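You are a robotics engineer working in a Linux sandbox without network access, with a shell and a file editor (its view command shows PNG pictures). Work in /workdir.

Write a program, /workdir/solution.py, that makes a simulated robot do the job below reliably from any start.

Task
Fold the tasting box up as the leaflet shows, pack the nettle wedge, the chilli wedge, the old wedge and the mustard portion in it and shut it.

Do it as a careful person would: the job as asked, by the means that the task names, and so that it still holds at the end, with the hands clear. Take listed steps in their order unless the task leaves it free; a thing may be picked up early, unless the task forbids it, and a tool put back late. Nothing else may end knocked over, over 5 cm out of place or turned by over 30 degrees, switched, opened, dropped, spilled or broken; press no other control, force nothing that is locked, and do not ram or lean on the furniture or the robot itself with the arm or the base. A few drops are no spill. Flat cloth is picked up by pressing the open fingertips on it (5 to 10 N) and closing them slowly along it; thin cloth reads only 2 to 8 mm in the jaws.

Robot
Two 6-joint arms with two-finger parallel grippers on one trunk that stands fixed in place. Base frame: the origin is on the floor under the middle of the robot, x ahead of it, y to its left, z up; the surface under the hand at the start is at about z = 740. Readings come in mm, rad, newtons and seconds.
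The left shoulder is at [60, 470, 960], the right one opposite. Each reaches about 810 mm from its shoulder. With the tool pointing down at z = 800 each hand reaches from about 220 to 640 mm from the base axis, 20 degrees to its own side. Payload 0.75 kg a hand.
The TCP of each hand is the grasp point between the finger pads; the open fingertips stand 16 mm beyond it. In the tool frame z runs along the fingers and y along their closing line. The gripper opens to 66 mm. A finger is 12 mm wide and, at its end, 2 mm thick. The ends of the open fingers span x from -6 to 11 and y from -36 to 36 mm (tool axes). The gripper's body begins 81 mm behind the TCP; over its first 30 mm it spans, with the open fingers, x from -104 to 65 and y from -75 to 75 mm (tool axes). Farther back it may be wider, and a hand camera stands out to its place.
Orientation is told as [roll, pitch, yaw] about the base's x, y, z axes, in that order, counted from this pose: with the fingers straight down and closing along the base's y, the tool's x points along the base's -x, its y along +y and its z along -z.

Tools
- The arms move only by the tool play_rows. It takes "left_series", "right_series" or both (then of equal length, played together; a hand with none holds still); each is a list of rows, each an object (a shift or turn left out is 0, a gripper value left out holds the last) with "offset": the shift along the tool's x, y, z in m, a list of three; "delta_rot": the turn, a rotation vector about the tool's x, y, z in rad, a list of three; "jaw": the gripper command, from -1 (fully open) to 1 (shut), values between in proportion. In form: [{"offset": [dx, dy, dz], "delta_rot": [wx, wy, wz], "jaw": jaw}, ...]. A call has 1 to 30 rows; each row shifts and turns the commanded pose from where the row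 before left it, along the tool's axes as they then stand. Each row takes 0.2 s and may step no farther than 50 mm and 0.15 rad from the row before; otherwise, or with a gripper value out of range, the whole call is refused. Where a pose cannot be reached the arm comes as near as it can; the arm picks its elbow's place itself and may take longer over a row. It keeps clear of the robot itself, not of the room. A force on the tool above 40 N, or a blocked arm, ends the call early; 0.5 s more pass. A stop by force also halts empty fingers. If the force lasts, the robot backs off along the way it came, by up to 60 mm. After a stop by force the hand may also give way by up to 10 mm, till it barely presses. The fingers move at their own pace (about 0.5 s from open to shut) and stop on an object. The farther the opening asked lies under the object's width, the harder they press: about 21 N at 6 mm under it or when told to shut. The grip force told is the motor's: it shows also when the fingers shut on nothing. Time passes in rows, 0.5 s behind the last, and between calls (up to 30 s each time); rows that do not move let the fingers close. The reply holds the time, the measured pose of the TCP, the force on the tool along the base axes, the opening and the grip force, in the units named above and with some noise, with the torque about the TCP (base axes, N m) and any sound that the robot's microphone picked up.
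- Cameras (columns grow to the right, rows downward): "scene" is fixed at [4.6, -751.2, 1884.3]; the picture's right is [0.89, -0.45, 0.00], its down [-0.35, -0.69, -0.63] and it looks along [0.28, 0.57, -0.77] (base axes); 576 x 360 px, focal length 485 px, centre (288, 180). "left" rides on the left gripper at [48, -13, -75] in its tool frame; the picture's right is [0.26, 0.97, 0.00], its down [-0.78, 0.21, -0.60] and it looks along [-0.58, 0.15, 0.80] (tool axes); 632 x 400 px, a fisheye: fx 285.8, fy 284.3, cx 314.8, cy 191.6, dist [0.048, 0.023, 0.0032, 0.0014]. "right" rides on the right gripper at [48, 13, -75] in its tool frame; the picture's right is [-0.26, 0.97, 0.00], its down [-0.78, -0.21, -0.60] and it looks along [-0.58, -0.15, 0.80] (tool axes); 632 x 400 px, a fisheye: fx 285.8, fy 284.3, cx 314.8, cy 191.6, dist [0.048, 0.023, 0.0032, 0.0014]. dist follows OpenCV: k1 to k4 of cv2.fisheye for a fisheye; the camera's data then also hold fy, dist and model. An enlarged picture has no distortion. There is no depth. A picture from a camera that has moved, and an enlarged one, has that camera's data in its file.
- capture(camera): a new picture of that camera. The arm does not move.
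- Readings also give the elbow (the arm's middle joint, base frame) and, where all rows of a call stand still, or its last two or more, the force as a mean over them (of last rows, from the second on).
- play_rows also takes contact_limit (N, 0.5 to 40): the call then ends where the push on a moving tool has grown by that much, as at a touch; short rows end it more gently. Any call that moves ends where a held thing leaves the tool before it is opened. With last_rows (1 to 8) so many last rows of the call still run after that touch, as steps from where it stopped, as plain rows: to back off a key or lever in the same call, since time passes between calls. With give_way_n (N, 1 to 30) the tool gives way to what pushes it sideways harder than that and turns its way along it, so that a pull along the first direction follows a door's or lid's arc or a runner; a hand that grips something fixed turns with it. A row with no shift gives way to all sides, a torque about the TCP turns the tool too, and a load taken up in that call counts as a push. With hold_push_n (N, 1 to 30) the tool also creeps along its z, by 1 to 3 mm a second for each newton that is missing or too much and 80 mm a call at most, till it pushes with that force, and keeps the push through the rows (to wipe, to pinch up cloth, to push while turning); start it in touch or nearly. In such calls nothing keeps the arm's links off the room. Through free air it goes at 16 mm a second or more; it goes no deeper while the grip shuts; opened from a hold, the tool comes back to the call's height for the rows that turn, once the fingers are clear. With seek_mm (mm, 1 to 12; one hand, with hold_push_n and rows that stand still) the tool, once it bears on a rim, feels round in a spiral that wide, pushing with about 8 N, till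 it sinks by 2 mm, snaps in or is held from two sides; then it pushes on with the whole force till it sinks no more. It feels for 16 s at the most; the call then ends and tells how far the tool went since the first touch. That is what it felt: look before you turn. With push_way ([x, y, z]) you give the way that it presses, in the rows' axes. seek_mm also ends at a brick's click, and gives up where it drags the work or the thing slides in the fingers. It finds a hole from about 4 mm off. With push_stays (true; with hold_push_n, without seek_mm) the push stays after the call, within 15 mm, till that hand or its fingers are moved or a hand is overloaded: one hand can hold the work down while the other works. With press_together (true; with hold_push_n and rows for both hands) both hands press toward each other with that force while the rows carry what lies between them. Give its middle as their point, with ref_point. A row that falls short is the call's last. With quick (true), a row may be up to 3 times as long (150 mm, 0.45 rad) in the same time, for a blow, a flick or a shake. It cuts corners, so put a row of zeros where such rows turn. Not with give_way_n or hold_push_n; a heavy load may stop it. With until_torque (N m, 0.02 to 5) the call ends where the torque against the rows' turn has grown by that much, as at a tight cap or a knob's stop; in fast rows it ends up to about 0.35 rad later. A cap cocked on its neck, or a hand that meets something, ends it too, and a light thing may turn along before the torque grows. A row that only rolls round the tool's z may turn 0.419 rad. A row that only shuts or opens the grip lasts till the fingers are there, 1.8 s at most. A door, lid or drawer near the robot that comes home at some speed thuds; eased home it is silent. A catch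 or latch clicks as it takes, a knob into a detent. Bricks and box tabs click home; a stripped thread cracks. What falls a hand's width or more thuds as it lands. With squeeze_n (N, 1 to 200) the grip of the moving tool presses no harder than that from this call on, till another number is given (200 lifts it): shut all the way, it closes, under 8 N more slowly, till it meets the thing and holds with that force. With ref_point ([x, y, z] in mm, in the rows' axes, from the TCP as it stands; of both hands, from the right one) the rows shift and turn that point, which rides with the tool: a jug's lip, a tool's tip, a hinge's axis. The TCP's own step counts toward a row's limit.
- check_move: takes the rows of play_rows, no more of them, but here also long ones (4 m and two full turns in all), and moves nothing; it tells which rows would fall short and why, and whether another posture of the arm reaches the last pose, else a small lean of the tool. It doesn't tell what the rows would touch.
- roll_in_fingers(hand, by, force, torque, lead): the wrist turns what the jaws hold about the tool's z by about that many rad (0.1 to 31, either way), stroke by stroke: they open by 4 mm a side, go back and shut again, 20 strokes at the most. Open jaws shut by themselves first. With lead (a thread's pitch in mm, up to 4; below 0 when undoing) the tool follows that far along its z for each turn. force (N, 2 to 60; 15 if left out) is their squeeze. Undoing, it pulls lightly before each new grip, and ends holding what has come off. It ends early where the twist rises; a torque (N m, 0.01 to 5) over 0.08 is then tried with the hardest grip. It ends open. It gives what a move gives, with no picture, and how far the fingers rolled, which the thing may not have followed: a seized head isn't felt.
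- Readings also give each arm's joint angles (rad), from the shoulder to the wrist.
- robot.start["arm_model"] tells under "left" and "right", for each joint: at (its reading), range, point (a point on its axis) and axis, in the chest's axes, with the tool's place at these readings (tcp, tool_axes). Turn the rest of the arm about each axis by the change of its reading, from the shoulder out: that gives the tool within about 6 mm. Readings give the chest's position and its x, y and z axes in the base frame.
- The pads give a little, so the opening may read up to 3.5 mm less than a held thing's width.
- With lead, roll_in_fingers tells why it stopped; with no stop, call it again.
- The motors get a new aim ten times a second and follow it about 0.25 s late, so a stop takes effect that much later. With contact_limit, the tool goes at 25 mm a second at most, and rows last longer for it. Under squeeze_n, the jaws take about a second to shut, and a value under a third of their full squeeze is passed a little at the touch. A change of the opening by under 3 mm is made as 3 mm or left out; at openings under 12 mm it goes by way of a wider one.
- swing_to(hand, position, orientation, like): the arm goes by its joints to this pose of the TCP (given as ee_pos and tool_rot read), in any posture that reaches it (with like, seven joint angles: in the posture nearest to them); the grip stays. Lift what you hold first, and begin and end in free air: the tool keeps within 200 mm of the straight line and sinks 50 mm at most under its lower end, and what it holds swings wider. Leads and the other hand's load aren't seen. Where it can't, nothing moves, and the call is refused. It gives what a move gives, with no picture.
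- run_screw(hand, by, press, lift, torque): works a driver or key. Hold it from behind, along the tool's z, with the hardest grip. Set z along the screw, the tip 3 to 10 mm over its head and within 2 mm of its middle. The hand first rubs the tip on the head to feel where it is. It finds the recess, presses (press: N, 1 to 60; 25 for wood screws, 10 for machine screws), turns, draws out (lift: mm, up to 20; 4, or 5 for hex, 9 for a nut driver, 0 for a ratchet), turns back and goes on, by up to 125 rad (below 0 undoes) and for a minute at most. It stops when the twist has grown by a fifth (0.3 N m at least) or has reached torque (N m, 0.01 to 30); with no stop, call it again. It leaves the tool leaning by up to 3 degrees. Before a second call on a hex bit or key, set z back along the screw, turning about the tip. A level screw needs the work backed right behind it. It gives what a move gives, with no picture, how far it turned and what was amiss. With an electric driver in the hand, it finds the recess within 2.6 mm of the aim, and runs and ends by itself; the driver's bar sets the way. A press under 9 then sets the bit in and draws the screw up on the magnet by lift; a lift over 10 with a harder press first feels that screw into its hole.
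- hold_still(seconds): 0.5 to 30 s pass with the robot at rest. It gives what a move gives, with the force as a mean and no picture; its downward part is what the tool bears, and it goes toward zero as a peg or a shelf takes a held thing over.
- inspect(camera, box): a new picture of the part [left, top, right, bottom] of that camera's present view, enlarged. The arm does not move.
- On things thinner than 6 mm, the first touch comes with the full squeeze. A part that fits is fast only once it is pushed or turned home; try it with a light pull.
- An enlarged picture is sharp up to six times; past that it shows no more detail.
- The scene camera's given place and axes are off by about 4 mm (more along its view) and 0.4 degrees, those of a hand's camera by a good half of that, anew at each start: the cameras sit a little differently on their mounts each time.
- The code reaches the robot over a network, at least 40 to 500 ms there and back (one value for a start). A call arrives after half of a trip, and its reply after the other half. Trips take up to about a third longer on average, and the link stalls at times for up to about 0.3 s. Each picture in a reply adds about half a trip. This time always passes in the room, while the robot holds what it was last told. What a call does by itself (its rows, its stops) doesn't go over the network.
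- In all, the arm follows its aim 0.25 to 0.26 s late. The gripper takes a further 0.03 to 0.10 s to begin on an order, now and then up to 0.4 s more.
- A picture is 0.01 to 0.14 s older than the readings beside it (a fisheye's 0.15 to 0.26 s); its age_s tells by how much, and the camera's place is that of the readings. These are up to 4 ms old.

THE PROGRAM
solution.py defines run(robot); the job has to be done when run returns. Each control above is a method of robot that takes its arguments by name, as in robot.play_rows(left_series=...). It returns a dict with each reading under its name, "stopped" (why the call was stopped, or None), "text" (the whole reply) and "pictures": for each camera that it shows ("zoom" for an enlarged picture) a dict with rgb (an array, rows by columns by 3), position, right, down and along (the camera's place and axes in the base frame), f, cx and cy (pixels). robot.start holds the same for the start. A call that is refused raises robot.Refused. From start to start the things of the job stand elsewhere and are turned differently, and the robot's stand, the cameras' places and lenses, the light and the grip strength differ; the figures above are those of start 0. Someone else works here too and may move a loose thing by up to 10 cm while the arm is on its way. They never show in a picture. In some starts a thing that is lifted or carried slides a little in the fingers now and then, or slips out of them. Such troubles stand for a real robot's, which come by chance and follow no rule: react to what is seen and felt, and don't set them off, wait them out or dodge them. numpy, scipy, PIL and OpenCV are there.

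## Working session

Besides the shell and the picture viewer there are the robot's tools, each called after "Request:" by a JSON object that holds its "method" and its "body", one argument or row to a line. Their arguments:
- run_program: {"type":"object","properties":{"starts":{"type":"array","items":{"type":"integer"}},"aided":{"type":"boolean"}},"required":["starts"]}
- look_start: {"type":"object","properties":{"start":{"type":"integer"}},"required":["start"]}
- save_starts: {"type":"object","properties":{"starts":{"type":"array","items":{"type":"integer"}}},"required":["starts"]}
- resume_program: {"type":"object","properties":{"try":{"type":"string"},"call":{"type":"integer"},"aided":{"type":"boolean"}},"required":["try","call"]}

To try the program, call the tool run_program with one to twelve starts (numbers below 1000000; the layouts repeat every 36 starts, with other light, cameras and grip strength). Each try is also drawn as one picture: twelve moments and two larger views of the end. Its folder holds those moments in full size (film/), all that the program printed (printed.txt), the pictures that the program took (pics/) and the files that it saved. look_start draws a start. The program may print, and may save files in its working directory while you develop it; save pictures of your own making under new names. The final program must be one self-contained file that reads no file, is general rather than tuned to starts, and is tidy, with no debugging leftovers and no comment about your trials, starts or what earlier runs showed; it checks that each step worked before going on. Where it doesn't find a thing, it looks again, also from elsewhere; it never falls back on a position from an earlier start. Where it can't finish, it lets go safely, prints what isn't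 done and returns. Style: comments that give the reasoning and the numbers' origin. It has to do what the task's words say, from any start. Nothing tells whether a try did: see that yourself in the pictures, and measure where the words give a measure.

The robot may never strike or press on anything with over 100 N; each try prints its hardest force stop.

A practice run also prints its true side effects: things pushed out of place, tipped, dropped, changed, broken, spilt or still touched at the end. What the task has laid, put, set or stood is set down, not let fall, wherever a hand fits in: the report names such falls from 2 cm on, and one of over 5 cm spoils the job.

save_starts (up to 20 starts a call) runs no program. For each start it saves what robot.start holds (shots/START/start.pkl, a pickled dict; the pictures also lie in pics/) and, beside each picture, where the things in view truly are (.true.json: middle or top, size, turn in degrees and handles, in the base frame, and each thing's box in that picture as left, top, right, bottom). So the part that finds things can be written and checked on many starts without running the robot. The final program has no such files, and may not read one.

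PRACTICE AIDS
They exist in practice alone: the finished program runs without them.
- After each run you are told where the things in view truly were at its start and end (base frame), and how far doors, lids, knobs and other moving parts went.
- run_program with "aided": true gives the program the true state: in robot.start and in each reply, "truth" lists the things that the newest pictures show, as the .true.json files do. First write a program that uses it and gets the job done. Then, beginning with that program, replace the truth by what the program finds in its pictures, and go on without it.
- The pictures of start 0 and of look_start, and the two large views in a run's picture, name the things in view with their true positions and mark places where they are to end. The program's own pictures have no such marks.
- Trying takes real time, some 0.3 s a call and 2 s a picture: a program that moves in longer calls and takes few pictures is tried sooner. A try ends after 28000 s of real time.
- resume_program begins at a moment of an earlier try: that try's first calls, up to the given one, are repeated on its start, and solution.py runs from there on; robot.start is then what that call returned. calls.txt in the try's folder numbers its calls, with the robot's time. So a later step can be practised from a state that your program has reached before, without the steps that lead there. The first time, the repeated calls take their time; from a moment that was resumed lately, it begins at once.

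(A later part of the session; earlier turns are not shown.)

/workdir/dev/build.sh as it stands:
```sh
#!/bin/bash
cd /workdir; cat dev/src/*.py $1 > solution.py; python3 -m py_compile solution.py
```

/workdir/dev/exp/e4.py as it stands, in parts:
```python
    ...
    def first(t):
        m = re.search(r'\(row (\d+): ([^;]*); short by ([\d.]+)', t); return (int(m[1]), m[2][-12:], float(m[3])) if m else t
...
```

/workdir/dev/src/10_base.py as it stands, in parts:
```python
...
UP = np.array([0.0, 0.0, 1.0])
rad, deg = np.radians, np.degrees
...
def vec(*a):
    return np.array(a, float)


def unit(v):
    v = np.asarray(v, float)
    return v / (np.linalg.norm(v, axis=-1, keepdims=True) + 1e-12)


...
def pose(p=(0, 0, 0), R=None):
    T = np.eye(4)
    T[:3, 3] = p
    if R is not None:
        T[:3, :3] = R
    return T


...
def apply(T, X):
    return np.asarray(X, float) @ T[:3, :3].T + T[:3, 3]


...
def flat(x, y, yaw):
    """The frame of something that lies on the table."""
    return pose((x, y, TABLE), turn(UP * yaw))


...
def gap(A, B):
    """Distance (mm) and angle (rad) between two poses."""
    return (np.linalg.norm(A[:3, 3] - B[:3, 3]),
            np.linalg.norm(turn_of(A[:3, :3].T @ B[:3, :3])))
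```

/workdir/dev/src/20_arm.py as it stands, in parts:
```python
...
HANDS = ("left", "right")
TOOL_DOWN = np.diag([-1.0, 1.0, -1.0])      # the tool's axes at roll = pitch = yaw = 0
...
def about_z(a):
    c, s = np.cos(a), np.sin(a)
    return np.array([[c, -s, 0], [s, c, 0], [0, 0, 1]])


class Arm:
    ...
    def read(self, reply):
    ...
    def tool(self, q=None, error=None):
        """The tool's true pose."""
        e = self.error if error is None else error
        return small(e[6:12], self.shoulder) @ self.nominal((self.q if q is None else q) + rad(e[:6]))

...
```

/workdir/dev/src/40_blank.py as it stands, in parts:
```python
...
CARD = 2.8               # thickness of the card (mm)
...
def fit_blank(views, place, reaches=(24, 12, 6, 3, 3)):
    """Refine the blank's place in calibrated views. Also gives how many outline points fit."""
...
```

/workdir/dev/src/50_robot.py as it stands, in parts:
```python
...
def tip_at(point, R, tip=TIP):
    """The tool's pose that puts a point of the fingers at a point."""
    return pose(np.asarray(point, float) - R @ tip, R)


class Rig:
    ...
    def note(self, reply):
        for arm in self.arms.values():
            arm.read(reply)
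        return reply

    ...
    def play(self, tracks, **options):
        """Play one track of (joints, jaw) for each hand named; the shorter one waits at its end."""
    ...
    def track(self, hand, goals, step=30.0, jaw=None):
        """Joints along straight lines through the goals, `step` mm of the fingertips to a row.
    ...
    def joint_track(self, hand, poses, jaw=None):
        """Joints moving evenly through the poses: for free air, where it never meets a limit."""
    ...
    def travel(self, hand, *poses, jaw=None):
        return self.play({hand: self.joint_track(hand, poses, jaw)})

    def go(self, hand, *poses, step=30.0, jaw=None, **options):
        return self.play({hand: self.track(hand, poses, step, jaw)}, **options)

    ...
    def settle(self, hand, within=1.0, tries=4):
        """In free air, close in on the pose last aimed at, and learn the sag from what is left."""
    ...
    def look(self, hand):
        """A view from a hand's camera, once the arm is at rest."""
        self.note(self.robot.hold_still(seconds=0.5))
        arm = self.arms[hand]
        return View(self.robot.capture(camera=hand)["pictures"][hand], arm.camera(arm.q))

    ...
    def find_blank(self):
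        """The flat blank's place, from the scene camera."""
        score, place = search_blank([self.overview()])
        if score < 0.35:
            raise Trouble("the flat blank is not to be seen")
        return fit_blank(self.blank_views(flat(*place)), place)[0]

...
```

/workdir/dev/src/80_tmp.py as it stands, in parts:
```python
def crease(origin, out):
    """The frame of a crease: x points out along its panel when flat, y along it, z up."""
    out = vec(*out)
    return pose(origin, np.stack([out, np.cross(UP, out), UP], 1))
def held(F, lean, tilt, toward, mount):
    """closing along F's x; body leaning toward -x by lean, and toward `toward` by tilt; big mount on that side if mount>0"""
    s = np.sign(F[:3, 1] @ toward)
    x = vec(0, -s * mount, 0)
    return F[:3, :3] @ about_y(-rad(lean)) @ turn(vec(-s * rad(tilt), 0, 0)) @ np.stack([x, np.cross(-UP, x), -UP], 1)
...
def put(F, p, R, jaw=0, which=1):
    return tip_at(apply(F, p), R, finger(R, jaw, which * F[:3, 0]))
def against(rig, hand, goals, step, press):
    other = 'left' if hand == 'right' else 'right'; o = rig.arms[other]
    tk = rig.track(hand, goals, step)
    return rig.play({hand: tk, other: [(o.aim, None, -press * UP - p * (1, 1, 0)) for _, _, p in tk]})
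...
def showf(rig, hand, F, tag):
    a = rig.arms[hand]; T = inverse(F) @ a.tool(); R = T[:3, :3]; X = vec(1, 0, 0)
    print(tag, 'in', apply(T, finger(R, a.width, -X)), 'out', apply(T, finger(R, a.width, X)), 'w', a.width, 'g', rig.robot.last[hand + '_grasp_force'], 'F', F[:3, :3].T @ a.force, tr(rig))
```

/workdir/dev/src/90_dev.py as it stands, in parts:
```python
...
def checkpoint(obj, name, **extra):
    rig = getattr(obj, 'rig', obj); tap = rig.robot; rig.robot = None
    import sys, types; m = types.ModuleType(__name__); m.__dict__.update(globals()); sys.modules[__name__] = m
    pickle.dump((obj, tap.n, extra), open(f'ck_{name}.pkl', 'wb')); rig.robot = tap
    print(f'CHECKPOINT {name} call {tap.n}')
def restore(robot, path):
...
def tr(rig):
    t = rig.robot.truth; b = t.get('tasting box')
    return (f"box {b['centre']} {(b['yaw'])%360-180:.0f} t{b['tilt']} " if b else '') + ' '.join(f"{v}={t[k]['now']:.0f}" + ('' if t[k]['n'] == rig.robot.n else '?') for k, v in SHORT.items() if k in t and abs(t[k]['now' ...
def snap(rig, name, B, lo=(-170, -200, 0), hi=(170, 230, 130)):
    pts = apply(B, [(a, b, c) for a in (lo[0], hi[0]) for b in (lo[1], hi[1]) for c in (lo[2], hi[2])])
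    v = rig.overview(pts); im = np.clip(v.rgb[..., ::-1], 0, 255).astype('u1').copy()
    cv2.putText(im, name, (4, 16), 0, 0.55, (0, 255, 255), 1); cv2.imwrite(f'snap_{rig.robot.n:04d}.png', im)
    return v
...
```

Request:
{"method": "resume_program", "body": {
  "try": "008_start33",
  "call": 66
}}

```text
start 33: the program ran to its end; ended at 261 s after 72 calls; force stops 0; side effects: none; picture: runs/033_start33/film.png
truly, at the start (base frame, mm): tasting box middle [382.0, 36.0, 741.0], turned 179.0 degrees; nettle wedge middle [610.0, 443.0, 752.0], turned -72.0 degrees; tasting box inside top [381.0, 34.0, 743.0], turned 179.0 degrees; chilli wedge middle [277.0, 322.0, 752.0], turned -84.0 degrees; old wedge middle [648.0, -295.0, 752.0], turned 108.0 degrees; mustard portion middle [619.0, -426.0, 752.0], turned 146.0 degrees; tasting box wall top middle [385.0, 189.0, 741.0], turned to -0.0 degrees (shut 90.0, open 0.0); tasting box inner wall middle [386.0, 218.0, 741.0], turned to -0.0 degrees (shut 90.0, open 0.0); tasting box front wall middle [385.0, 159.0, 741.0], turned to -0.0 degrees (shut 90.0, open 0.0); tasting box right front ear middle [267.0, 161.0, 741.0], turned to -0.0 degrees (shut 90.0, open 0.0); tasting box left front ear middle [503.0, 156.0, 741.0], turned to -0.0 degrees (shut 90.0, open 0.0); tasting box right side middle [263.0, 39.0, 741.0], turned to 0.0 degrees (shut 90.0, open 0.0); tasting box left side middle [500.0, 33.0, 741.0], turned to 0.0 degrees (shut 90.0, open 0.0); tasting box right back ear middle [261.0, -84.0, 741.0], turned to 0.0 degrees (shut 90.0, open 0.0); tasting box back wall middle [378.0, -87.0, 741.0], turned to -0.0 degrees (shut 90.0, open 0.0); tasting box right lid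 wing middle [268.0, -206.0, 741.0], turned to 0.0 degrees (shut 90.0, open 0.0)
truly, at the end (base frame, mm): tasting box middle [385.0, 32.0, 742.0], turned 178.0 degrees; nettle wedge middle [610.0, 443.0, 752.0], turned -72.0 degrees; tasting box inside top [385.0, 30.0, 743.0], turned 178.0 degrees; chilli wedge middle [277.0, 322.0, 752.0], turned -84.0 degrees; old wedge middle [648.0, -295.0, 752.0], turned 108.0 degrees; mustard portion middle [619.0, -426.0, 752.0], turned 146.0 degrees; tasting box front wall middle [389.0, 155.0, 742.0], turned to 0.2 degrees (shut 90.0, open 0.0); tasting box wall top middle [390.0, 185.0, 742.0], turned to 0.0 degrees (shut 90.0, open 0.0); tasting box inner wall middle [391.0, 214.0, 742.0], turned to -0.0 degrees (shut 90.0, open 0.0); tasting box right front ear middle [271.0, 158.0, 742.0], turned to 0.1 degrees (shut 90.0, open 0.0); tasting box right side middle [267.0, 36.0, 742.0], turned to 0.1 degrees (shut 90.0, open 0.0); tasting box left front ear middle [507.0, 151.0, 742.0], turned to 0.1 degrees (shut 90.0, open 0.0); tasting box left side middle [503.0, 28.0, 742.0], turned to 0.2 degrees (shut 90.0, open 0.0); tasting box back wall middle [381.0, -91.0, 741.0], turned to -0.0 degrees (shut 90.0, open 0.0); tasting box right back ear middle [263.0, -87.0, 742.0], turned to 0.1 degrees (shut 90.0, open 0.0); tasting box left back ear middle [499.0, -94.0, 742.0], turned to 0.1 degrees (shut 90.0, open 0.0)
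truly, parts that move: tasting box wall top turns from 90 (shut) to 0 (open) degrees: -0 at the start, -0 to -0 on the way, 0 at the end; tasting box inner wall turns from 90 (shut) to 0 (open) degrees: -0 at the start, -0 to -0 on the way, -0 at the end; tasting box front wall turns from 90 (shut) to 0 (open) degrees: -0 at the start, -0 to 0.2 on the way, 0.2 at the end; tasting box right front ear turns from 90 (shut) to 0 (open) degrees: -0 at the start, -0 to 0.1 on the way, 0.1 at the end; tasting box left front ear turns from 90 (shut) to 0 (open) degrees: -0 at the start, -0 to 0.1 on the way, 0.1 at the end; tasting box right side turns from 90 (shut) to 0 (open) degrees: 0 at the start, 0 to 0.1 on the way, 0.1 at the end; tasting box left side turns from 90 (shut) to 0 (open) degrees: 0 at the start, 0 to 0.2 on the way, 0.2 at the end; tasting box right back ear turns from 90 (shut) to 0 (open) degrees: 0 at the start, 0 to 0.1 on the way, 0.1 at the end
0 -1 [ 1.   0.1 22.2] [(3, 3.0, 47.6), (5, 3.3, 47.6), (7, 5.6, 47.6), (9, 9.1, 47.4), (11, 8.9, 47.1), (13, 10.4, 33.4)]
5 -1 [-1.1  2.2 21.1] [(3, 2.9, 55.9), (5, 5.9, 50.6), (7, 5.8, 50.6), (9, 5.8, 50.6), (11, 9.3, 50.4), (13, 6.3, 34.0)]
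10 -1 [-0.1 -0.7 20.8] [(3, 5.2, 57.5), (5, 4.6, 57.5), (7, 5.3, 57.5), (9, 6.3, 56.4), (11, 8.8, 53.4), (13, 5.8, 37.7)]
20 -1 [ 2.  -2.  20.9] [(3, 5.3, 56.6), (5, 4.6, 56.6), (7, 5.0, 56.6), (9, 5.8, 55.2), (11, 6.9, 49.0), (13, 6.4, 32.9)]
30 -1 [ 0.  -1.4 21.4] [(3, 5.6, 52.9), (5, 5.3, 52.9), (7, 5.3, 52.9), (9, 7.0, 52.0), (11, 7.4, 45.8), (13, 6.3, 30.6)]
38 -1 [-1.9 -0.6 22.1] [(3, 7.0, 32.2)]
10 1 [ 0.3  0.3 20.6] [(3, 4.5, 57.0), (5, 4.4, 57.0), (7, 3.6, 57.0), (9, 6.4, 54.5), (11, 7.2, 48.5), (13, 7.0, 33.1)]
30 1 [-2.   1.  23.2] [(3, 6.9, 32.9)]
```

```bash
cd /workdir
cat >> dev/src/80_tmp.py <<'EOF'
def drag(rig, place, goal, press=8):
    spots = {'left': (20, 150), 'right': (30, -230)}
    R = {h: TOOL_DOWN @ about_z(0) for h in HANDS}
    def at(h, p, z): return tip_at(apply(flat(*p), (*spots[h], z)), about_z(p[2]) @ TOOL_DOWN)
    rig.play({h: rig.joint_track(h, [at(h, place, 70)], 30) for h in HANDS})
    rig.play({h: rig.track(h, [at(h, place, 14)], 20) + [] for h in HANDS})
    rig.play({h: rig.track(h, [at(h, place, 4), (at(h, place, CARD), 30, -press * UP)], 5) for h in HANDS})
    n = int(max(gap(at(h, place, 0), at(h, goal, 0))[0] for h in HANDS) / 8) + 1
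    way = [place + (goal - place) * s for s in np.arange(1, n + 1) / n]
    pull = {h: 0.47 * press * unit((at(h, goal, 0) - at(h, place, 0))[:3, 3]) for h in HANDS}
    rig.play({h: rig.track(h, [(at(h, p, CARD), 30, pull[h] - press * UP) for p in way] + [(at(h, goal, CARD), 30, -press * UP), at(h, goal, CARD), at(h, goal, 80)], 20) for h in HANDS})
def straddle(rig, hand, F, length, tilt, mount, press=24, sq=13, top=30, quiet=False):
    own = vec(0, rig.arms[hand].side, 0)
    at = lambda lean, z, w: put(F, (length + 2.5 - 62, 0, z), held(F, lean, tilt, own, mount), w, -1)
    show = (lambda t: None) if quiet else lambda t: showf(rig, hand, F, t)
    rig.travel(hand, at(-2.2, 70, 62), jaw=62); rig.go(hand, at(-2.2, 14, 62), step=20); show('above')
    rig.go(hand, at(-2.2, 4.3, 62), *[(at(-2.2, CARD, 62), 62, -press * UP)] * 2, step=5); show('press')
    push = -press * UP - 5 * F[:3, 0]
    rig.go(hand, *[(at(-2.2, CARD, 59), 0, push)] * 6, squeeze_n=sq); show('squeeze')
    for a in range(6, top + 1, 6):
        rig.go(hand, (at(a - 5.2, CARD, 59), 0, push), (at(a - 2.2, CARD, 59), 0, push), step=5); show(f'rot{a}')
        if rig.arms[hand].width < 45: break
    rig.go(hand, *[(at(a - 2.2, CARD, 59), 66, -press * UP)] * 3, (at(a - 2.2, CARD, 62), 66, 0 * UP), at(a - 2.2, 40, 66), step=15, squeeze_n=200); showf(rig, hand, F, 'free')
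    rig.go(hand, at(0, 70, 66))
EOF
cat > dev/exp/e13.py <<'EOF'
def run(robot):
    rig, ex = restore(robot, '/workdir/runs/008_start33/ck_cal.pkl'); B = ex['B']
    place = vec(B[0, 3], B[1, 3], np.arctan2(B[1, 0], B[0, 0])); goal = vec(415, 60, 0); print(place)
    park = {'left': tip_at((300, 480, 960), TOOL_DOWN), 'right': tip_at((230, -640, 900), TOOL_DOWN)}
    for k in range(3):
        drag(rig, place, goal)
        rig.play({h: rig.joint_track(h, [park[h]], 66) for h in HANDS})
        place = rig.find_blank(); print(place[:2], deg(place[2]), tr(rig))
        if np.abs((place - goal) * (1, 1, 200)).max() < 5: break
    B = flat(*place)
    checkpoint(rig, 'drag', B=B)
    for k in range(2): straddle(rig, 'left', B @ crease((91.5, 70, 0), (1, 0, 0)), 53.5, 0, -1, top=30 + 6 * k)
    for k in range(2): straddle(rig, 'left', B @ crease((-91.5, 70, 0), (-1, 0, 0)), 53.5, 0, -1, top=30 + 6 * k)
    snap(rig, 'lifted', B)
    checkpoint(rig, 'side', B=B)
EOF
dev/build.sh dev/exp/e13.py
```

```text
(no output)
```

Request:
{"method": "resume_program", "body": {
  "try": "008_start33",
  "call": 66,
  "aided": true
}}

```text
start 33: the program ran to its end; ended at 162 s after 43 calls; force stops 0; side effects: none; picture: runs/034_start33/film.png
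truly, at the start (base frame, mm): tasting box middle [382.0, 36.0, 741.0], turned 179.0 degrees; nettle wedge middle [610.0, 443.0, 752.0], turned -72.0 degrees; tasting box inside top [381.0, 34.0, 743.0], turned 179.0 degrees; chilli wedge middle [277.0, 322.0, 752.0], turned -84.0 degrees; old wedge middle [648.0, -295.0, 752.0], turned 108.0 degrees; mustard portion middle [619.0, -426.0, 752.0], turned 146.0 degrees; tasting box wall top middle [385.0, 189.0, 741.0], turned to -0.0 degrees (shut 90.0, open 0.0); tasting box inner wall middle [386.0, 218.0, 741.0], turned to -0.0 degrees (shut 90.0, open 0.0); tasting box front wall middle [385.0, 159.0, 741.0], turned to -0.0 degrees (shut 90.0, open 0.0); tasting box right front ear middle [267.0, 161.0, 741.0], turned to -0.0 degrees (shut 90.0, open 0.0); tasting box left front ear middle [503.0, 156.0, 741.0], turned to -0.0 degrees (shut 90.0, open 0.0); tasting box right side middle [263.0, 39.0, 741.0], turned to 0.0 degrees (shut 90.0, open 0.0); tasting box left side middle [500.0, 33.0, 741.0], turned to 0.0 degrees (shut 90.0, open 0.0); tasting box right back ear middle [261.0, -84.0, 741.0], turned to 0.0 degrees (shut 90.0, open 0.0); tasting box back wall middle [378.0, -87.0, 741.0], turned to -0.0 degrees (shut 90.0, open 0.0); tasting box right lid wing middle [268.0, -206.0, 741.0], turned to 0.0 degrees (shut 90.0, open 0.0)
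truly, at the end (base frame, mm): tasting box middle [422.0, 45.0, 742.0], turned 178.0 degrees; nettle wedge middle [610.0, 443.0, 752.0], turned -72.0 degrees; tasting box inside top [422.0, 43.0, 743.0], turned 178.0 degrees; chilli wedge middle [277.0, 322.0, 752.0], turned -84.0 degrees; old wedge middle [648.0, -295.0, 752.0], turned 108.0 degrees; mustard portion middle [619.0, -426.0, 752.0], turned 146.0 degrees; tasting box right front ear middle [309.0, 172.0, 742.0], turned to 1.2 degrees (shut 90.0, open 0.0); tasting box right side middle [304.0, 49.0, 742.0], turned to 0.0 degrees (shut 90.0, open 0.0); tasting box front wall middle [427.0, 168.0, 742.0], turned to 0.1 degrees (shut 90.0, open 0.0); tasting box wall top middle [428.0, 198.0, 742.0], turned to 0.0 degrees (shut 90.0, open 0.0); tasting box inner wall middle [429.0, 227.0, 742.0], turned to -0.0 degrees (shut 90.0, open 0.0); tasting box right back ear middle [300.0, -73.0, 742.0], turned to 0.2 degrees (shut 90.0, open 0.0); tasting box back wall middle [417.0, -78.0, 741.0], turned to -0.0 degrees (shut 90.0, open 0.0); tasting box left front ear middle [545.0, 163.0, 742.0], turned to 0.4 degrees (shut 90.0, open 0.0); tasting box left side middle [540.0, 40.0, 742.0], turned to 0.0 degrees (shut 90.0, open 0.0); tasting box left back ear middle [535.0, -82.0, 742.0], turned to 0.0 degrees (shut 90.0, open 0.0)
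truly, parts that move: tasting box wall top turns from 90 (shut) to 0 (open) degrees: -0 at the start, -0 to 0.1 on the way, 0 at the end; tasting box inner wall turns from 90 (shut) to 0 (open) degrees: -0 at the start, -0 to -0 on the way, -0 at the end; tasting box front wall turns from 90 (shut) to 0 (open) degrees: -0 at the start, -0 to 0.2 on the way, 0.1 at the end; tasting box right front ear turns from 90 (shut) to 0 (open) degrees: -0 at the start, -0 to 1.2 on the way, 1.2 at the end; tasting box left front ear turns from 90 (shut) to 0 (open) degrees: -0 at the start, -0 to 0.5 on the way, 0.4 at the end; tasting box right side turns from 90 (shut) to 0 (open) degrees: 0 at the start, -0.1 to 12 on the way, 0 at the end; tasting box left side turns from 90 (shut) to 0 (open) degrees: 0 at the start, 0 to 12.6 on the way, 0 at the end; tasting box right back ear turns from 90 (shut) to 0 (open) degrees: 0 at the start, 0 to 0.2 on the way, 0.2 at the end
1.3 11.7] w 52.4 g 11.3 F [10.3 -5.7 16.2] box [403.0, 56.0, 741.0] -1 t0 fS=13
rot18 in [-7.2 -5.4  2.9] out [24.7 -5.9 11.1] w 32.9 g 0.1 F [ 4.  -1.7 17.8] box [402.0, 55.0, 742.0] 0 t0 
free in [-6.2 -0.4 40.9] out [57.2 -0.5 59. ] w 66.0 g 0.1 F [-0.9 -0.3 -3.7] box [397.0, 56.0, 742.0] 0 t0 
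above in [-6.8 -0.6 16. ] out [55.3 -0.5 13.6] w 62.1 g 0.0 F [ 0.  -0.5  1.7] box [397.0, 56.0, 742.0] 0 t0 
press in [-7.1  0.2  2.7] out [54.8  0.5 -0.1] w 61.9 g 0.1 F [ 6.7 -5.1 29.2] box [397.0, 56.0, 742.0] 0 t0 
squeeze in [-5.5  0.1  2.7] out [40.4  0.2 -0.1] w 46.0 g 12.0 F [ 9.2 -1.1 17.9] box [398.0, 56.0, 742.0] 0 t0 
rot6 in [-5.8 -0.7  3.5] out [40.  -0.7  5.5] w 45.8 g 12.0 F [ 8.4 -2.5 19. ] box [398.0, 56.0, 742.0] 0 t0 fS=6
rot12 in [-6.1 -1.   4.1] out [39.1 -1.  11.1] w 45.8 g 11.9 F [ 8.1 -2.8 19.7] box [398.0, 56.0, 741.0] 0 t0 fS=12
rot18 in [-3.7 -3.5  3.1] out [19.8 -3.8  9. ] w 24.2 g 0.0 F [ 1.2  1.7 20.4] box [400.0, 56.0, 742.0] 0 t0 
free in [-5.7 -0.2 41.1] out [57.7 -0.5 59.4] w 66.0 g 0.0 F [ 0.3 -0.3 -3.8] box [394.0, 55.0, 742.0] 0 t0 
above in [-7.   0.3 15.6] out [55.   0.3 12.7] w 62.1 g 0.2 F [-0.7  0.8  1.9] box [394.0, 55.0, 742.0] 0 t0 
press in [-4.5 -0.8  5.4] out [57.  -0.3  3.2] w 61.6 g 0.1 F [-2.3 -0.3 32.9] box [394.0, 55.0, 742.0] 0 t0 nFE=1
squeeze in [9.8 1.2 4.2] out [48.   1.   3.2] w 38.2 g 5.0 F [12.8 -4.1 28.9] box [402.0, 52.0, 742.0] 0 t0 nFE=1
rot6 in [14.4  0.6  3.4] out [29.8  0.6  4.4] w 15.4 g 0.1 F [ 5.   1.9 19. ] box [405.0, 52.0, 742.0] 0 t0 nFE=1
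free in [-4.6  1.9 40.1] out [61.3  1.7 44.3] w 66.0 g 0.1 F [-0.4 -0.8 -2.4] box [420.0, 46.0, 742.0] -2 t0 nFE=1
above in [-6.7  0.9 15.1] out [55.3  1.1 12.5] w 62.1 g 0.3 F [-1.4  0.1  2.9] box [420.0, 46.0, 742.0] -2 t0 nFE=1
press in [-6.  -0.2  3.2] out [55.9  0.1  0.5] w 61.9 g 0.0 F [-0.3  0.4 28.9] box [420.0, 46.0, 742.0] -2 t0 nFE=1
squeeze in [-5.3 -0.   2.9] out [41.5  0.   0.7] w 46.9 g 12.1 F [ 7.5 -2.2 21.6] box [419.0, 46.0, 742.0] -2 t0 nFE=1
rot6 in [-5.5 -0.6  3.6] out [41.3 -0.7  6.2] w 46.9 g 12.1 F [ 5.2 -1.  21.6] box [419.0, 46.0, 742.0] -2 t0 nS=6 nFE=1
rot12 in [-5.7 -1.2  4.3] out [40.6 -1.2 11.8] w 46.9 g 12.0 F [ 6.3 -2.1 21.3] box [419.0, 46.0, 742.0] -2 t0 nS=12 nFE=1
rot18 in [ 0.5 -4.8  3.8] out [20.7 -4.5  9.2] w 20.9 g 0.1 F [-2.5  5.2 11.5] box [415.0, 51.0, 742.0] -2 t0 nFE=1
free in [-7.6  0.8 41. ] out [55.9  0.8 58.8] w 66.0 g 0.0 F [-1.7  1.7 -3.4] box [422.0, 45.0, 742.0] -2 t0 nFE=1
CHECKPOINT side call 109
```

```bash
cd /workdir; cat $(ls -d runs/* | tail -1)/printed.txt | cut -c1-200 | head -24
```

```text
[382.2  38.5  -0. ]
[410.8  58.2] -0.8890366872952599 box [410.0, 56.0, 742.0] -1 t0 
CHECKPOINT drag call 74
above in [-8.2 -2.1 15.5] out [53.8 -2.4 13.2] w 62.1 g 0.0 F [ 0.8 -0.5  1.6] box [410.0, 56.0, 742.0] -1 t0 
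press in [-9.4 -0.6  2.8] out [52.6 -0.8  0. ] w 62.1 g 0.0 F [-1.2  0.6 26.6] box [410.0, 56.0, 741.0] -1 t0 
squeeze in [-8.5 -0.2  3.1] out [46.1 -0.2  0.2] w 54.7 g 8.3 F [ 1.5  4.1 15.6] box [404.0, 56.0, 742.0] -1 t0 
rot6 in [-7.8 -0.8  3.2] out [44.8 -0.9  5.9] w 52.7 g 12.4 F [11.2 -4.5 17.3] box [403.0, 56.0, 742.0] -1 t0 fS=6
rot12 in [-7.8 -1.2  3.2] out [43.9 -1.3 11.7] w 52.4 g 11.3 F [10.3 -5.7 16.2] box [403.0, 56.0, 741.0] -1 t0 fS=13
rot18 in [-7.2 -5.4  2.9] out [24.7 -5.9 11.1] w 32.9 g 0.1 F [ 4.  -1.7 17.8] box [402.0, 55.0, 742.0] 0 t0 
free in [-6.2 -0.4 40.9] out [57.2 -0.5 59. ] w 66.0 g 0.1 F [-0.9 -0.3 -3.7] box [397.0, 56.0, 742.0] 0 t0 
above in [-6.8 -0.6 16. ] out [55.3 -0.5 13.6] w 62.1 g 0.0 F [ 0.  -0.5  1.7] box [397.0, 56.0, 742.0] 0 t0 
press in [-7.1  0.2  2.7] out [54.8  0.5 -0.1] w 61.9 g 0.1 F [ 6.7 -5.1 29.2] box [397.0, 56.0, 742.0] 0 t0 
squeeze in [-5.5  0.1  2.7] out [40.4  0.2 -0.1] w 46.0 g 12.0 F [ 9.2 -1.1 17.9] box [398.0, 56.0, 742.0] 0 t0 
rot6 in [-5.8 -0.7  3.5] out [40.  -0.7  5.5] w 45.8 g 12.0 F [ 8.4 -2.5 19. ] box [398.0, 56.0, 742.0] 0 t0 fS=6
rot12 in [-6.1 -1.   4.1] out [39.1 -1.  11.1] w 45.8 g 11.9 F [ 8.1 -2.8 19.7] box [398.0, 56.0, 741.0] 0 t0 fS=12
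rot18 in [-3.7 -3.5  3.1] out [19.8 -3.8  9. ] w 24.2 g 0.0 F [ 1.2  1.7 20.4] box [400.0, 56.0, 742.0] 0 t0 
free in [-5.7 -0.2 41.1] out [57.7 -0.5 59.4] w 66.0 g 0.0 F [ 0.3 -0.3 -3.8] box [394.0, 55.0, 742.0] 0 t0 
above in [-7.   0.3 15.6] out [55.   0.3 12.7] w 62.1 g 0.2 F [-0.7  0.8  1.9] box [394.0, 55.0, 742.0] 0 t0 
press in [-4.5 -0.8  5.4] out [57.  -0.3  3.2] w 61.6 g 0.1 F [-2.3 -0.3 32.9] box [394.0, 55.0, 742.0] 0 t0 nFE=1
squeeze in [9.8 1.2 4.2] out [48.   1.   3.2] w 38.2 g 5.0 F [12.8 -4.1 28.9] box [402.0, 52.0, 742.0] 0 t0 nFE=1
rot6 in [14.4  0.6  3.4] out [29.8  0.6  4.4] w 15.4 g 0.1 F [ 5.   1.9 19. ] box [405.0, 52.0, 742.0] 0 t0 nFE=1
free in [-4.6  1.9 40.1] out [61.3  1.7 44.3] w 66.0 g 0.1 F [-0.4 -0.8 -2.4] box [420.0, 46.0, 742.0] -2 t0 nFE=1
above in [-6.7  0.9 15.1] out [55.3  1.1 12.5] w 62.1 g 0.3 F [-1.4  0.1  2.9] box [420.0, 46.0, 742.0] -2 t0 nFE=1
press in [-6.  -0.2  3.2] out [55.9  0.1  0.5] w 61.9 g 0.0 F [-0.3  0.4 28.9] box [420.0, 46.0, 742.0] -2 t0 nFE=1
```

```bash
cd /workdir; python3 - <<'EOF'
p='dev/src/80_tmp.py'; s=open(p).read()
s=s[:s.index('def straddle')]
s+='''def placeof(B): return vec(B[0, 3], B[1, 3], np.arctan2(B[1, 0], B[0, 0]))
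def relocate(rig, B, hand):
    v = rig.look(hand); place, n = fit_blank([v], placeof(B), (30, 12, 6, 3, 3)); print('   located', place[:2], round(deg(place[2]), 2), n, tr(rig)); return flat(*place)
def straddle(rig, hand, B, C, length, tilt, mount, press=26, sq=13, top=30, quiet=False, lag=0.0):
    own = vec(0, rig.arms[hand].side, 0); F = B @ C
    at = lambda lean, z, w: put(F, (length + 3 - 65, 0, z), held(F, lean, tilt, own, mount), w, -1)
    show = (lambda t: None) if quiet else lambda t: showf(rig, hand, F, t)
    rig.travel(hand, at(-2.2, 70, 65), jaw=65); B = relocate(rig, B, hand); F = B @ C
    rig.go(hand, at(-2.2, 12, 65), step=20); rig.settle(hand, 0.8); show('above')
    rig.go(hand, at(-2.2, 4.3, 65), *[(at(-2.2, CARD, 65), 65, -8 * UP)] * 2, step=5); show('press')
    rig.go(hand, *[(at(-2.2, CARD, 63), 0, -8 * UP)] * 7, squeeze_n=5); show('touch')
    push = -press * UP
    rig.go(hand, (at(-0.5, CARD, 62), 0, -12 * UP), (at(0.5, CARD, 62), 0, push)); show('press')
    rig.go(hand, *[(at(0.5, CARD, 62), 0, push)] * 3, squeeze_n=sq); show('squeeze')
    for a in range(6, top + 1, 6):
        rig.go(hand, (at(a * (1 - lag) - 5.2, CARD, 62), 0, push), (at(a * (1 - lag) - 2.2, CARD, 62), 0, push), step=5); show(f'rot{a}')
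        if rig.arms[hand].width < 45: break
    w = rig.arms[hand].width + 3.5
    rig.go(hand, (at(a / 3, CARD, 62), 0, push), *[(at(a / 3, CARD, w), w, push)] * 3, (at(a / 3, CARD, w), w, 0 * UP), at(a / 3, 40, w), step=15); showf(rig, hand, F, 'free')
    rig.go(hand, at(0, 70, 66), jaw=66, squeeze_n=200)
    return B
'''
open(p,'w').write(s)
EOF
cat > dev/exp/e14.py <<'EOF'
def run(robot):
    rig, ex = restore(robot, '/workdir/runs/034_start33/ck_drag.pkl'); B = ex['B']
    for k in range(2): B = straddle(rig, 'left', B, crease((91.5, 70, 0), (1, 0, 0)), 53.5, 0, -1, top=30 + 12 * k, sq=12)
    for k in range(2): B = straddle(rig, 'left', B, crease((-91.5, 70, 0), (-1, 0, 0)), 53.5, 0, -1, top=36 + 6 * k, sq=16, quiet=k)
    snap(rig, 'lifted', B)
    checkpoint(rig, 'side', B=B)
EOF
dev/build.sh dev/exp/e14.py
```

```text
(no output)
```

Request:
{"method": "resume_program", "body": {
  "try": "034_start33",
  "call": 74,
  "aided": true
}}

```text
start 33: the program ran to its end; ended at 213 s after 78 calls; force stops 0; side effects: none; picture: runs/035_start33/film.png
truly, at the start (base frame, mm): tasting box middle [382.0, 36.0, 741.0], turned 179.0 degrees; nettle wedge middle [610.0, 443.0, 752.0], turned -72.0 degrees; tasting box inside top [381.0, 34.0, 743.0], turned 179.0 degrees; chilli wedge middle [277.0, 322.0, 752.0], turned -84.0 degrees; old wedge middle [648.0, -295.0, 752.0], turned 108.0 degrees; mustard portion middle [619.0, -426.0, 752.0], turned 146.0 degrees; tasting box wall top middle [385.0, 189.0, 741.0], turned to -0.0 degrees (shut 90.0, open 0.0); tasting box inner wall middle [386.0, 218.0, 741.0], turned to -0.0 degrees (shut 90.0, open 0.0); tasting box front wall middle [385.0, 159.0, 741.0], turned to -0.0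 degrees (shut 90.0, open 0.0); tasting box right front ear middle [267.0, 161.0, 741.0], turned to -0.0 degrees (shut 90.0, open 0.0); tasting box left front ear middle [503.0, 156.0, 741.0], turned to -0.0 degrees (shut 90.0, open 0.0); tasting box right side middle [263.0, 39.0, 741.0], turned to 0.0 degrees (shut 90.0, open 0.0); tasting box left side middle [500.0, 33.0, 741.0], turned to 0.0 degrees (shut 90.0, open 0.0); tasting box right back ear middle [261.0, -84.0, 741.0], turned to 0.0 degrees (shut 90.0, open 0.0); tasting box back wall middle [378.0, -87.0, 741.0], turned to -0.0 degrees (shut 90.0, open 0.0); tasting box right lid wing middle [268.0, -206.0, 741.0], turned to 0.0 degrees (shut 90.0, open 0.0)
truly, at the end (base frame, mm): tasting box middle [419.0, 51.0, 742.0], turned 179.0 degrees; nettle wedge middle [610.0, 443.0, 752.0], turned -72.0 degrees; tasting box inside top [419.0, 49.0, 743.0], turned 179.0 degrees; chilli wedge middle [277.0, 322.0, 752.0], turned -84.0 degrees; old wedge middle [648.0, -295.0, 752.0], turned 108.0 degrees; mustard portion middle [619.0, -426.0, 752.0], turned 146.0 degrees; tasting box right front ear middle [305.0, 175.0, 752.0], turned to 0.0 degrees (shut 90.0, open 0.0); tasting box right side middle [303.0, 52.0, 752.0], turned to 22.2 degrees (shut 90.0, open 0.0); tasting box front wall middle [421.0, 174.0, 742.0], turned to 0.1 degrees (shut 90.0, open 0.0); tasting box wall top middle [422.0, 204.0, 742.0], turned to 0.0 degrees (shut 90.0, open 0.0); tasting box inner wall middle [422.0, 233.0, 742.0], turned to -0.0 degrees (shut 90.0, open 0.0); tasting box right back ear middle [302.0, -70.0, 752.0], turned to 0.0 degrees (shut 90.0, open 0.0); tasting box back wall middle [418.0, -73.0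, 741.0], turned to -0.0 degrees (shut 90.0, open 0.0); tasting box left front ear middle [538.0, 172.0, 750.0], turned to -0.0 degrees (shut 90.0, open 0.0); tasting box left side middle [536.0, 49.0, 750.0], turned to 17.7 degrees (shut 90.0, open 0.0); tasting box left back ear middle [534.0, -74.0, 750.0], turned to -0.0 degrees (shut 90.0, open 0.0)
truly, parts that move: tasting box wall top turns from 90 (shut) to 0 (open) degrees: -0 at the start, -0 to 0.1 on the way, 0 at the end; tasting box inner wall turns from 90 (shut) to 0 (open) degrees: -0 at the start, -0 to -0 on the way, -0 at the end; tasting box front wall turns from 90 (shut) to 0 (open) degrees: -0 at the start, -0 to 0.2 on the way, 0.1 at the end; tasting box right front ear turns from 90 (shut) to 0 (open) degrees: -0 at the start, -0 to -0 on the way, 0 at the end; tasting box left front ear turns from 90 (shut) to 0 (open) degrees: -0 at the start, -0 to -0 on the way, -0 at the end; tasting box right side turns from 90 (shut) to 0 (open) degrees: 0 at the start, 0 to 55.1 on the way, 22.2 at the end; tasting box left side turns from 90 (shut) to 0 (open) degrees: 0 at the start, 0 to 44.2 on the way, 17.7 at the end; tasting box right back ear turns from 90 (shut) to 0 (open) degrees: 0 at the start, 0 to 0 on the way, 0 at the end
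3  1.1 13.1] w 59.6 g 9.7 F [ 9.  -6.9 16.9] box [411.0, 57.0, 741.0] -1 t0 fS=19
rot18 in [-9.4  1.   3.3] out [47.6  1.3 19. ] w 59.1 g 9.8 F [ 3.1 -1.4 17.1] box [410.0, 57.0, 741.0] -1 t0 fS=26
rot24 in [-7.3  1.2  3.7] out [44.7  1.2 24.4] w 55.9 g 7.7 F [ 8.3 -5.4 15.3] box [410.0, 57.0, 741.0] 0 t0 fS=32
rot30 in [-5.2  3.   3.9] out [39.1  3.2 27. ] w 49.9 g 9.8 F [ 6.9 -3.7 14.3] box [407.0, 57.0, 742.0] 1 t0 fS=33
rot36 in [-5.6  3.   4.1] out [36.   3.3 31.4] w 49.7 g 10.0 F [ 5.2 -5.7 15.5] box [407.0, 57.0, 741.0] 1 t0 fS=38
rot42 in [-5.7  3.3  4.2] out [32.9  3.5 35.4] w 49.7 g 9.7 F [ 7.1 -5.2 14.1] box [407.0, 57.0, 741.0] 1 t0 fS=44
free in [-7.3 -0.4 40.9] out [43.1 -0.2 53.4] w 52.0 g 0.0 F [ 0.9  0.2 -4.3] box [405.0, 56.0, 742.0] 1 t0 fS=18
   located [406.1  57.4] 1.06 202 box [405.0, 56.0, 742.0] 1 t0 fS=18
above in [-8.6 -0.6 11.9] out [57.4 -0.3  9.6] w 66.0 g 0.0 F [-0.9  4.1 -3. ] box [405.0, 56.0, 742.0] 1 t0 fS=18
press in [-9.7 -0.7  3.1] out [56.1 -0.5  0.5] w 65.8 g 0.1 F [ 0.9 -1.8  9.7] box [405.0, 56.0, 741.0] 1 t0 fS=18
touch in [-8.8 -1.2  3.2] out [53.  -1.   0.9] w 61.9 g 6.5 F [ 2.7 -3.8  6.3] box [405.0, 56.0, 742.0] 1 t0 fS=18
press in [-8.7 -1.2  3.3] out [52.9 -1.1  3.6] w 61.6 g 5.9 F [ 2.3 -1.2 27.4] box [405.0, 56.0, 741.0] 1 t0 nS=3 fS=18
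squeeze in [-8.8 -1.2  3.2] out [52.6 -1.   3.6] w 61.4 g 16.1 F [ 0.9 -0.  29. ] box [405.0, 56.0, 742.0] 1 t0 nS=3 fS=18
rot6 in [-8.8  0.   3.2] out [52.5  0.1  7. ] w 61.4 g 14.8 F [ 5.3 -7.9 27.6] box [405.0, 56.0, 741.0] 1 t0 nS=7 fS=18
rot12 in [-8.9 -0.3  3.6] out [51.3 -0.3 13.7] w 61.0 g 13.8 F [ 5.  -7.3 27.2] box [405.0, 56.0, 741.0] 1 t0 nS=14 fS=18
rot18 in [-8.8 -0.5  3.5] out [49.2 -0.5 20.1] w 60.3 g 14.8 F [ 4.4 -6.6 26.2] box [405.0, 56.0, 741.0] 1 t0 nS=21 fS=18
rot24 in [-1.3  0.4  3.8] out [47.6  0.1 24.1] w 52.9 g 11.6 F [ 4.8 -3.2 24.2] box [405.0, 56.0, 741.0] 1 t0 nS=26 fS=18
rot30 in [1.6 0.2 4.3] out [45.4 -0.1 27.8] w 49.7 g 16.2 F [ 7.1 -6.4 25. ] box [405.0, 56.0, 741.0] 1 t0 nS=30 fS=18
rot36 in [1.1 0.4 4.4] out [42.2  0.1 32.3] w 49.7 g 16.3 F [ 6.  -6.4 23.2] box [405.0, 56.0, 741.0] 1 t0 nS=36 fS=18
free in [-10.3   0.5  40.5] out [42.2  0.2 51.5] w 53.6 g 0.1 F [ 0.5 -0.4 -3.9] box [412.0, 53.0, 742.0] 0 t0 nS=12 fS=18
   located [413.1  53.2] 0.14 188 box [412.0, 53.0, 742.0] 0 t0 nS=12 fS=18
free in [-7.5 -0.6 39.6] out [41.8 -0.5 51.9] w 50.8 g 0.1 F [ 0.8 -0.1 -3.6] box [419.0, 51.0, 742.0] -1 t0 nS=22 fS=18
CHECKPOINT side call 152
```

```bash
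cd /workdir; cat $(ls -d runs/* | tail -1)/printed.txt | cut -c1-200 | head -26
```

```text
   located [411.3  59.5] -0.96 179 box [410.0, 56.0, 742.0] -1 t0 
above in [-8.8  0.3 11.7] out [57.2  0.6  9.2] w 66.0 g 0.0 F [10.9 -8.4 -2.8] box [410.0, 56.0, 742.0] -1 t0 
press in [-9.4  1.1  2.9] out [56.6  1.4  0.4] w 66.0 g 0.1 F [-3.3  2.6  6.7] box [410.0, 56.0, 741.0] -1 t0 
touch in [-8.1  1.1  3.3] out [53.2  1.4  0.7] w 61.4 g 3.6 F [ 3.2 -2.5  4.2] box [411.0, 56.0, 742.0] -1 t0 
press in [-8.   2.1  2.6] out [53.2  2.4  2.8] w 61.2 g 3.7 F [11.5 -6.8 30.2] box [411.0, 56.0, 741.0] -1 t0 fS=3
squeeze in [-8.2  1.7  2.7] out [52.8  2.1  3. ] w 61.0 g 9.5 F [-2.7  3.7 27.5] box [411.0, 56.0, 742.0] -1 t0 fS=3
rot6 in [-8.5  2.7  3. ] out [51.4  3.1  6.7] w 60.0 g 9.8 F [ 5.9 -3.8 16.2] box [410.0, 56.0, 741.0] -1 t0 fS=6
rot12 in [-8.8  2.   3.3] out [49.9  2.4 13.3] w 59.6 g 10.2 F [ 7.2 -5.6 17.1] box [410.0, 56.0, 741.0] -1 t0 fS=14
rot18 in [-9.   2.3  3.3] out [47.9  2.7 19.2] w 59.1 g 9.8 F [ 7.8 -5.  17.8] box [410.0, 56.0, 741.0] -1 t0 fS=20
rot24 in [-7.2  1.2  3.5] out [29.5  1.1 17.5] w 39.3 g 0.0 F [ 0.2 -1.5 17.6] box [411.0, 57.0, 742.0] -1 t0 fS=5
free in [-6.8  1.7 41.1] out [35.4  1.7 47.5] w 42.6 g 0.1 F [ 2.8 -1.7 -2.4] box [411.0, 57.0, 742.0] -1 t0 fS=5
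   located [412.1  56.6] -0.78 166 box [411.0, 57.0, 742.0] -1 t0 fS=5
above in [-8.5 -0.7 14.5] out [56.9 -0.5 12. ] w 65.5 g 0.1 F [-10.4   7.8   2.6] box [411.0, 57.0, 742.0] -1 t0 fS=5
press in [-8.9 -0.5  4. ] out [56.3 -0.5  1.6] w 65.3 g 0.1 F [-3.5  3.5  7.2] box [411.0, 57.0, 741.0] -1 t0 fS=5
touch in [-8.6 -0.1  3.1] out [52.4 -0.2  0.5] w 61.0 g 4.7 F [ 8.5 -5.6  4.7] box [411.0, 57.0, 742.0] -1 t0 fS=5
press in [-8.1  0.4  2.8] out [52.6  0.4  2.7] w 60.7 g 4.3 F [10.4 -6.6 30. ] box [411.0, 57.0, 741.0] -1 t0 fS=8
squeeze in [-8.2  0.7  2.7] out [52.3  0.7  2.9] w 60.5 g 10.1 F [11.2 -7.4 30.5] box [411.0, 57.0, 741.0] -1 t0 fS=8
rot6 in [-9.1  1.   3. ] out [50.6  1.3  6.5] w 59.8 g 9.5 F [10.3 -7.2 15. ] box [411.0, 57.0, 741.0] -1 t0 fS=12
rot12 in [-9.5  0.7  3.3] out [49.3  1.1 13.1] w 59.6 g 9.7 F [ 9.  -6.9 16.9] box [411.0, 57.0, 741.0] -1 t0 fS=19
rot18 in [-9.4  1.   3.3] out [47.6  1.3 19. ] w 59.1 g 9.8 F [ 3.1 -1.4 17.1] box [410.0, 57.0, 741.0] -1 t0 fS=26
rot24 in [-7.3  1.2  3.7] out [44.7  1.2 24.4] w 55.9 g 7.7 F [ 8.3 -5.4 15.3] box [410.0, 57.0, 741.0] 0 t0 fS=32
rot30 in [-5.2  3.   3.9] out [39.1  3.2 27. ] w 49.9 g 9.8 F [ 6.9 -3.7 14.3] box [407.0, 57.0, 742.0] 1 t0 fS=33
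rot36 in [-5.6  3.   4.1] out [36.   3.3 31.4] w 49.7 g 10.0 F [ 5.2 -5.7 15.5] box [407.0, 57.0, 741.0] 1 t0 fS=38
rot42 in [-5.7  3.3  4.2] out [32.9  3.5 35.4] w 49.7 g 9.7 F [ 7.1 -5.2 14.1] box [407.0, 57.0, 741.0] 1 t0 fS=44
free in [-7.3 -0.4 40.9] out [43.1 -0.2 53.4] w 52.0 g 0.0 F [ 0.9  0.2 -4.3] box [405.0, 56.0, 742.0] 1 t0 fS=18
   located [406.1  57.4] 1.06 202 box [405.0, 56.0, 742.0] 1 t0 fS=18
```

```bash
cd /workdir
cat >> dev/src/80_tmp.py <<'EOF'
def hold(rig, hand, B, at, out, jaw, tilt, mount, press):
    F = B @ crease((*at, 0), out); R = held(F, 0, tilt, vec(0, rig.arms[hand].side, 0), mount)
    p = lambda z: put(F, (0, 0, z), R)
    rig.travel(hand, p(90), jaw=jaw); rig.go(hand, p(14), step=20); rig.settle(hand, 1.0)
    rig.go(hand, p(4.3), *[(p(CARD), jaw, -press * UP)] * 2, step=5)
def unhold(rig, hand, up=90):
    a = rig.arms[hand]; T = a.tool(a.aim); rig.go(hand, T, pose(UP * up) @ T)
def overfold(rig, hand, F, length, start, tilt, mount, press, dwell=0, top=174, lean=-15, force=9, quiet=False):
    own = vec(0, rig.arms[hand].side, 0); R = held(F, lean, tilt, own, mount); r = length - 9
    show = (lambda t: None) if quiet else lambda t: showf(rig, hand, F, t)
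    at = lambda x, z: put(F, (x, 0, z), R, 66, 1)
    def arc(a, f):
        c, s = np.cos(rad(a)), np.sin(rad(a))
        return (at(r * c + 1.4 * s, 1.4 + r * s - 1.4 * c), 66, f * (F[:3, :3] @ vec(-s, 0, c)))
    edge = length * np.cos(rad(start))
    rig.travel(hand, at(edge + 8, 80), jaw=66); rig.go(hand, at(edge + 8, 4), step=20); rig.settle(hand); show('behind')
    against(rig, hand, [arc(5, 0), arc(15, force)], 4, press); show('arc15')
    for a in (40, 70, 100, 130, 160):
        against(rig, hand, [arc(b, force) for b in np.arange(a - 20, a + 1, 10)], 8, press); show(f'arc{a}')
    against(rig, hand, [arc(top, force), arc(top, force + 3)], 8, press); show(f'arc{top}')
    if dwell: rig.note(rig.robot.hold_still(seconds=dwell))
    against(rig, hand, [arc(b, force * (b - 90) / 90) for b in (160, 140, 120, 100)] + [arc(80, 0), (at(30, 90), 66, 0 * UP)], 10, press); showf(rig, hand, F, 'free')
EOF
cat > dev/exp/e15.py <<'EOF'
def run(robot):
    rig, ex = restore(robot, '/workdir/runs/035_start33/ck_side.pkl'); B = ex['B']
    B = relocate(rig, B, 'left')
    rig.travel('left', B @ put(crease((0, 200, 0), (1, 0, 0)), (0, 0, 120), held(crease((0, 0, 0), (1, 0, 0)), 0, 35, vec(0, 1, 0), -1)))
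    hold(rig, 'right', B, (0, 20), (1, 0, 0), 40, 30, 1, 25)
    overfold(rig, 'left', B @ crease((91.5, 38, 0), (1, 0, 0)), 53.5, 18, 42, -1, 25)
    snap(rig, 'far', B)
    overfold(rig, 'left', B @ crease((-91.5, 38, 0), (-1, 0, 0)), 53.5, 22, 42, -1, 25, dwell=10)
    snap(rig, 'near', B)
    checkpoint(rig, 'up', B=B)
EOF
dev/build.sh dev/exp/e15.py
```

```text
(no output)
```

Request:
{"method": "resume_program", "body": {
  "try": "035_start33",
  "call": 152,
  "aided": true
}}

```text
start 33: the program crashed; ended at 235 s after 11 calls; force stops 0; side effects: wj box is still touched; picture: runs/036_start33/film.png
truly, at the start (base frame, mm): tasting box middle [382.0, 36.0, 741.0], turned 179.0 degrees; nettle wedge middle [610.0, 443.0, 752.0], turned -72.0 degrees; tasting box inside top [381.0, 34.0, 743.0], turned 179.0 degrees; chilli wedge middle [277.0, 322.0, 752.0], turned -84.0 degrees; old wedge middle [648.0, -295.0, 752.0], turned 108.0 degrees; mustard portion middle [619.0, -426.0, 752.0], turned 146.0 degrees; tasting box wall top middle [385.0, 189.0, 741.0], turned to -0.0 degrees (shut 90.0, open 0.0); tasting box inner wall middle [386.0, 218.0, 741.0], turned to -0.0 degrees (shut 90.0, open 0.0); tasting box front wall middle [385.0, 159.0, 741.0], turned to -0.0 degrees (shut 90.0, open 0.0); tasting box right front ear middle [267.0, 161.0, 741.0], turned to -0.0 degrees (shut 90.0, open 0.0); tasting box left front ear middle [503.0, 156.0, 741.0], turned to -0.0 degrees (shut 90.0, open 0.0); tasting box right side middle [263.0, 39.0, 741.0], turned to 0.0 degrees (shut 90.0, open 0.0); tasting box left side middle [500.0, 33.0, 741.0], turned to 0.0 degrees (shut 90.0, open 0.0); tasting box right back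 ear middle [261.0, -84.0, 741.0], turned to 0.0 degrees (shut 90.0, open 0.0); tasting box back wall middle [378.0, -87.0, 741.0], turned to -0.0 degrees (shut 90.0, open 0.0); tasting box right lid wing middle [268.0, -206.0, 741.0], turned to 0.0 degrees (shut 90.0, open 0.0)
truly, at the end (base frame, mm): tasting box middle [419.0, 50.0, 741.0], turned 179.0 degrees; nettle wedge middle [610.0, 443.0, 752.0], turned -72.0 degrees; tasting box inside top [419.0, 49.0, 743.0], turned 179.0 degrees; chilli wedge middle [277.0, 322.0, 752.0], turned -84.0 degrees; old wedge middle [648.0, -295.0, 752.0], turned 108.0 degrees; mustard portion middle [619.0, -426.0, 752.0], turned 146.0 degrees; tasting box left side middle [536.0, 49.0, 750.0], turned to 17.7 degrees (shut 90.0, open 0.0); tasting box front wall middle [421.0, 174.0, 742.0], turned to 0.1 degrees (shut 90.0, open 0.0); tasting box right side middle [303.0, 52.0, 752.0], turned to 22.2 degrees (shut 90.0, open 0.0); tasting box left front ear middle [538.0, 171.0, 750.0], turned to -0.0 degrees (shut 90.0, open 0.0); tasting box back wall middle [418.0, -73.0, 741.0], turned to 0.0 degrees (shut 90.0, open 0.0); tasting box wall top middle [421.0, 204.0, 742.0], turned to 0.0 degrees (shut 90.0, open 0.0); tasting box right front ear middle [305.0, 175.0, 752.0], turned to 0.0 degrees (shut 90.0, open 0.0); tasting box inner wall middle [422.0, 233.0, 742.0], turned to -0.0 degrees (shut 90.0, open 0.0); tasting box left back ear middle [534.0, -74.0, 750.0], turned to -0.0 degrees (shut 90.0, open 0.0); tasting box right back ear middle [302.0, -70.0, 752.0], turned to 0.0 degrees (shut 90.0, open 0.0)
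truly, parts that move: tasting box wall top turns from 90 (shut) to 0 (open) degrees: -0 at the start, -0 to 0.1 on the way, 0 at the end; tasting box inner wall turns from 90 (shut) to 0 (open) degrees: -0 at the start, -0 to -0 on the way, -0 at the end; tasting box front wall turns from 90 (shut) to 0 (open) degrees: -0 at the start, -0 to 0.2 on the way, 0.1 at the end; tasting box right front ear turns from 90 (shut) to 0 (open) degrees: -0 at the start, -0 to -0 on the way, 0 at the end; tasting box left front ear turns from 90 (shut) to 0 (open) degrees: -0 at the start, -0 to -0 on the way, -0 at the end; tasting box right side turns from 90 (shut) to 0 (open) degrees: 0 at the start, 0 to 55.1 on the way, 22.2 at the end; tasting box left side turns from 90 (shut) to 0 (open) degrees: 0 at the start, 0 to 44.2 on the way, 17.7 at the end; tasting box right back ear turns from 90 (shut) to 0 (open) degrees: 0 at the start, 0 to 0 on the way, 0 at the end
   located [423.2  50.1] -1.16 163 box [419.0, 51.0, 742.0] -1 t0 nS=22 fS=18
Traceback (most recent call last):
  File "solution.py", line 766, in run
    overfold(rig, 'left', B @ crease((91.5, 38, 0), (1, 0, 0)), 53.5, 18, 42, -1, 25)
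    ~~~~~~~~^^^^^^^^^^^^^^^^^^^^^^^^^^^^^^^^^^^^^^^^^^^^^^^^^^^^^^^^^^^^^^^^^^^^^^^^^
  File "solution.py", line 709, in overfold
    rig.travel(hand, at(edge + 8, 80), jaw=66); rig.go(hand, at(edge + 8, 4), step=20); rig.settle(hand); show('behind')
                                                ~~~~~~^^^^^^^^^^^^^^^^^^^^^^^^^^^^^^^^
  File "solution.py", line 537, in go
    return self.play({hand: self.track(hand, poses, step, jaw)}, **options)
                            ~~~~~~~~~~^^^^^^^^^^^^^^^^^^^^^^^^
  File "solution.py", line 513, in track
    raise Trouble(f"the {hand} hand cannot reach {np.round(goal[:3, 3])}")
<run_path>.Trouble: the left hand cannot reach [544.  80. 757.]
```

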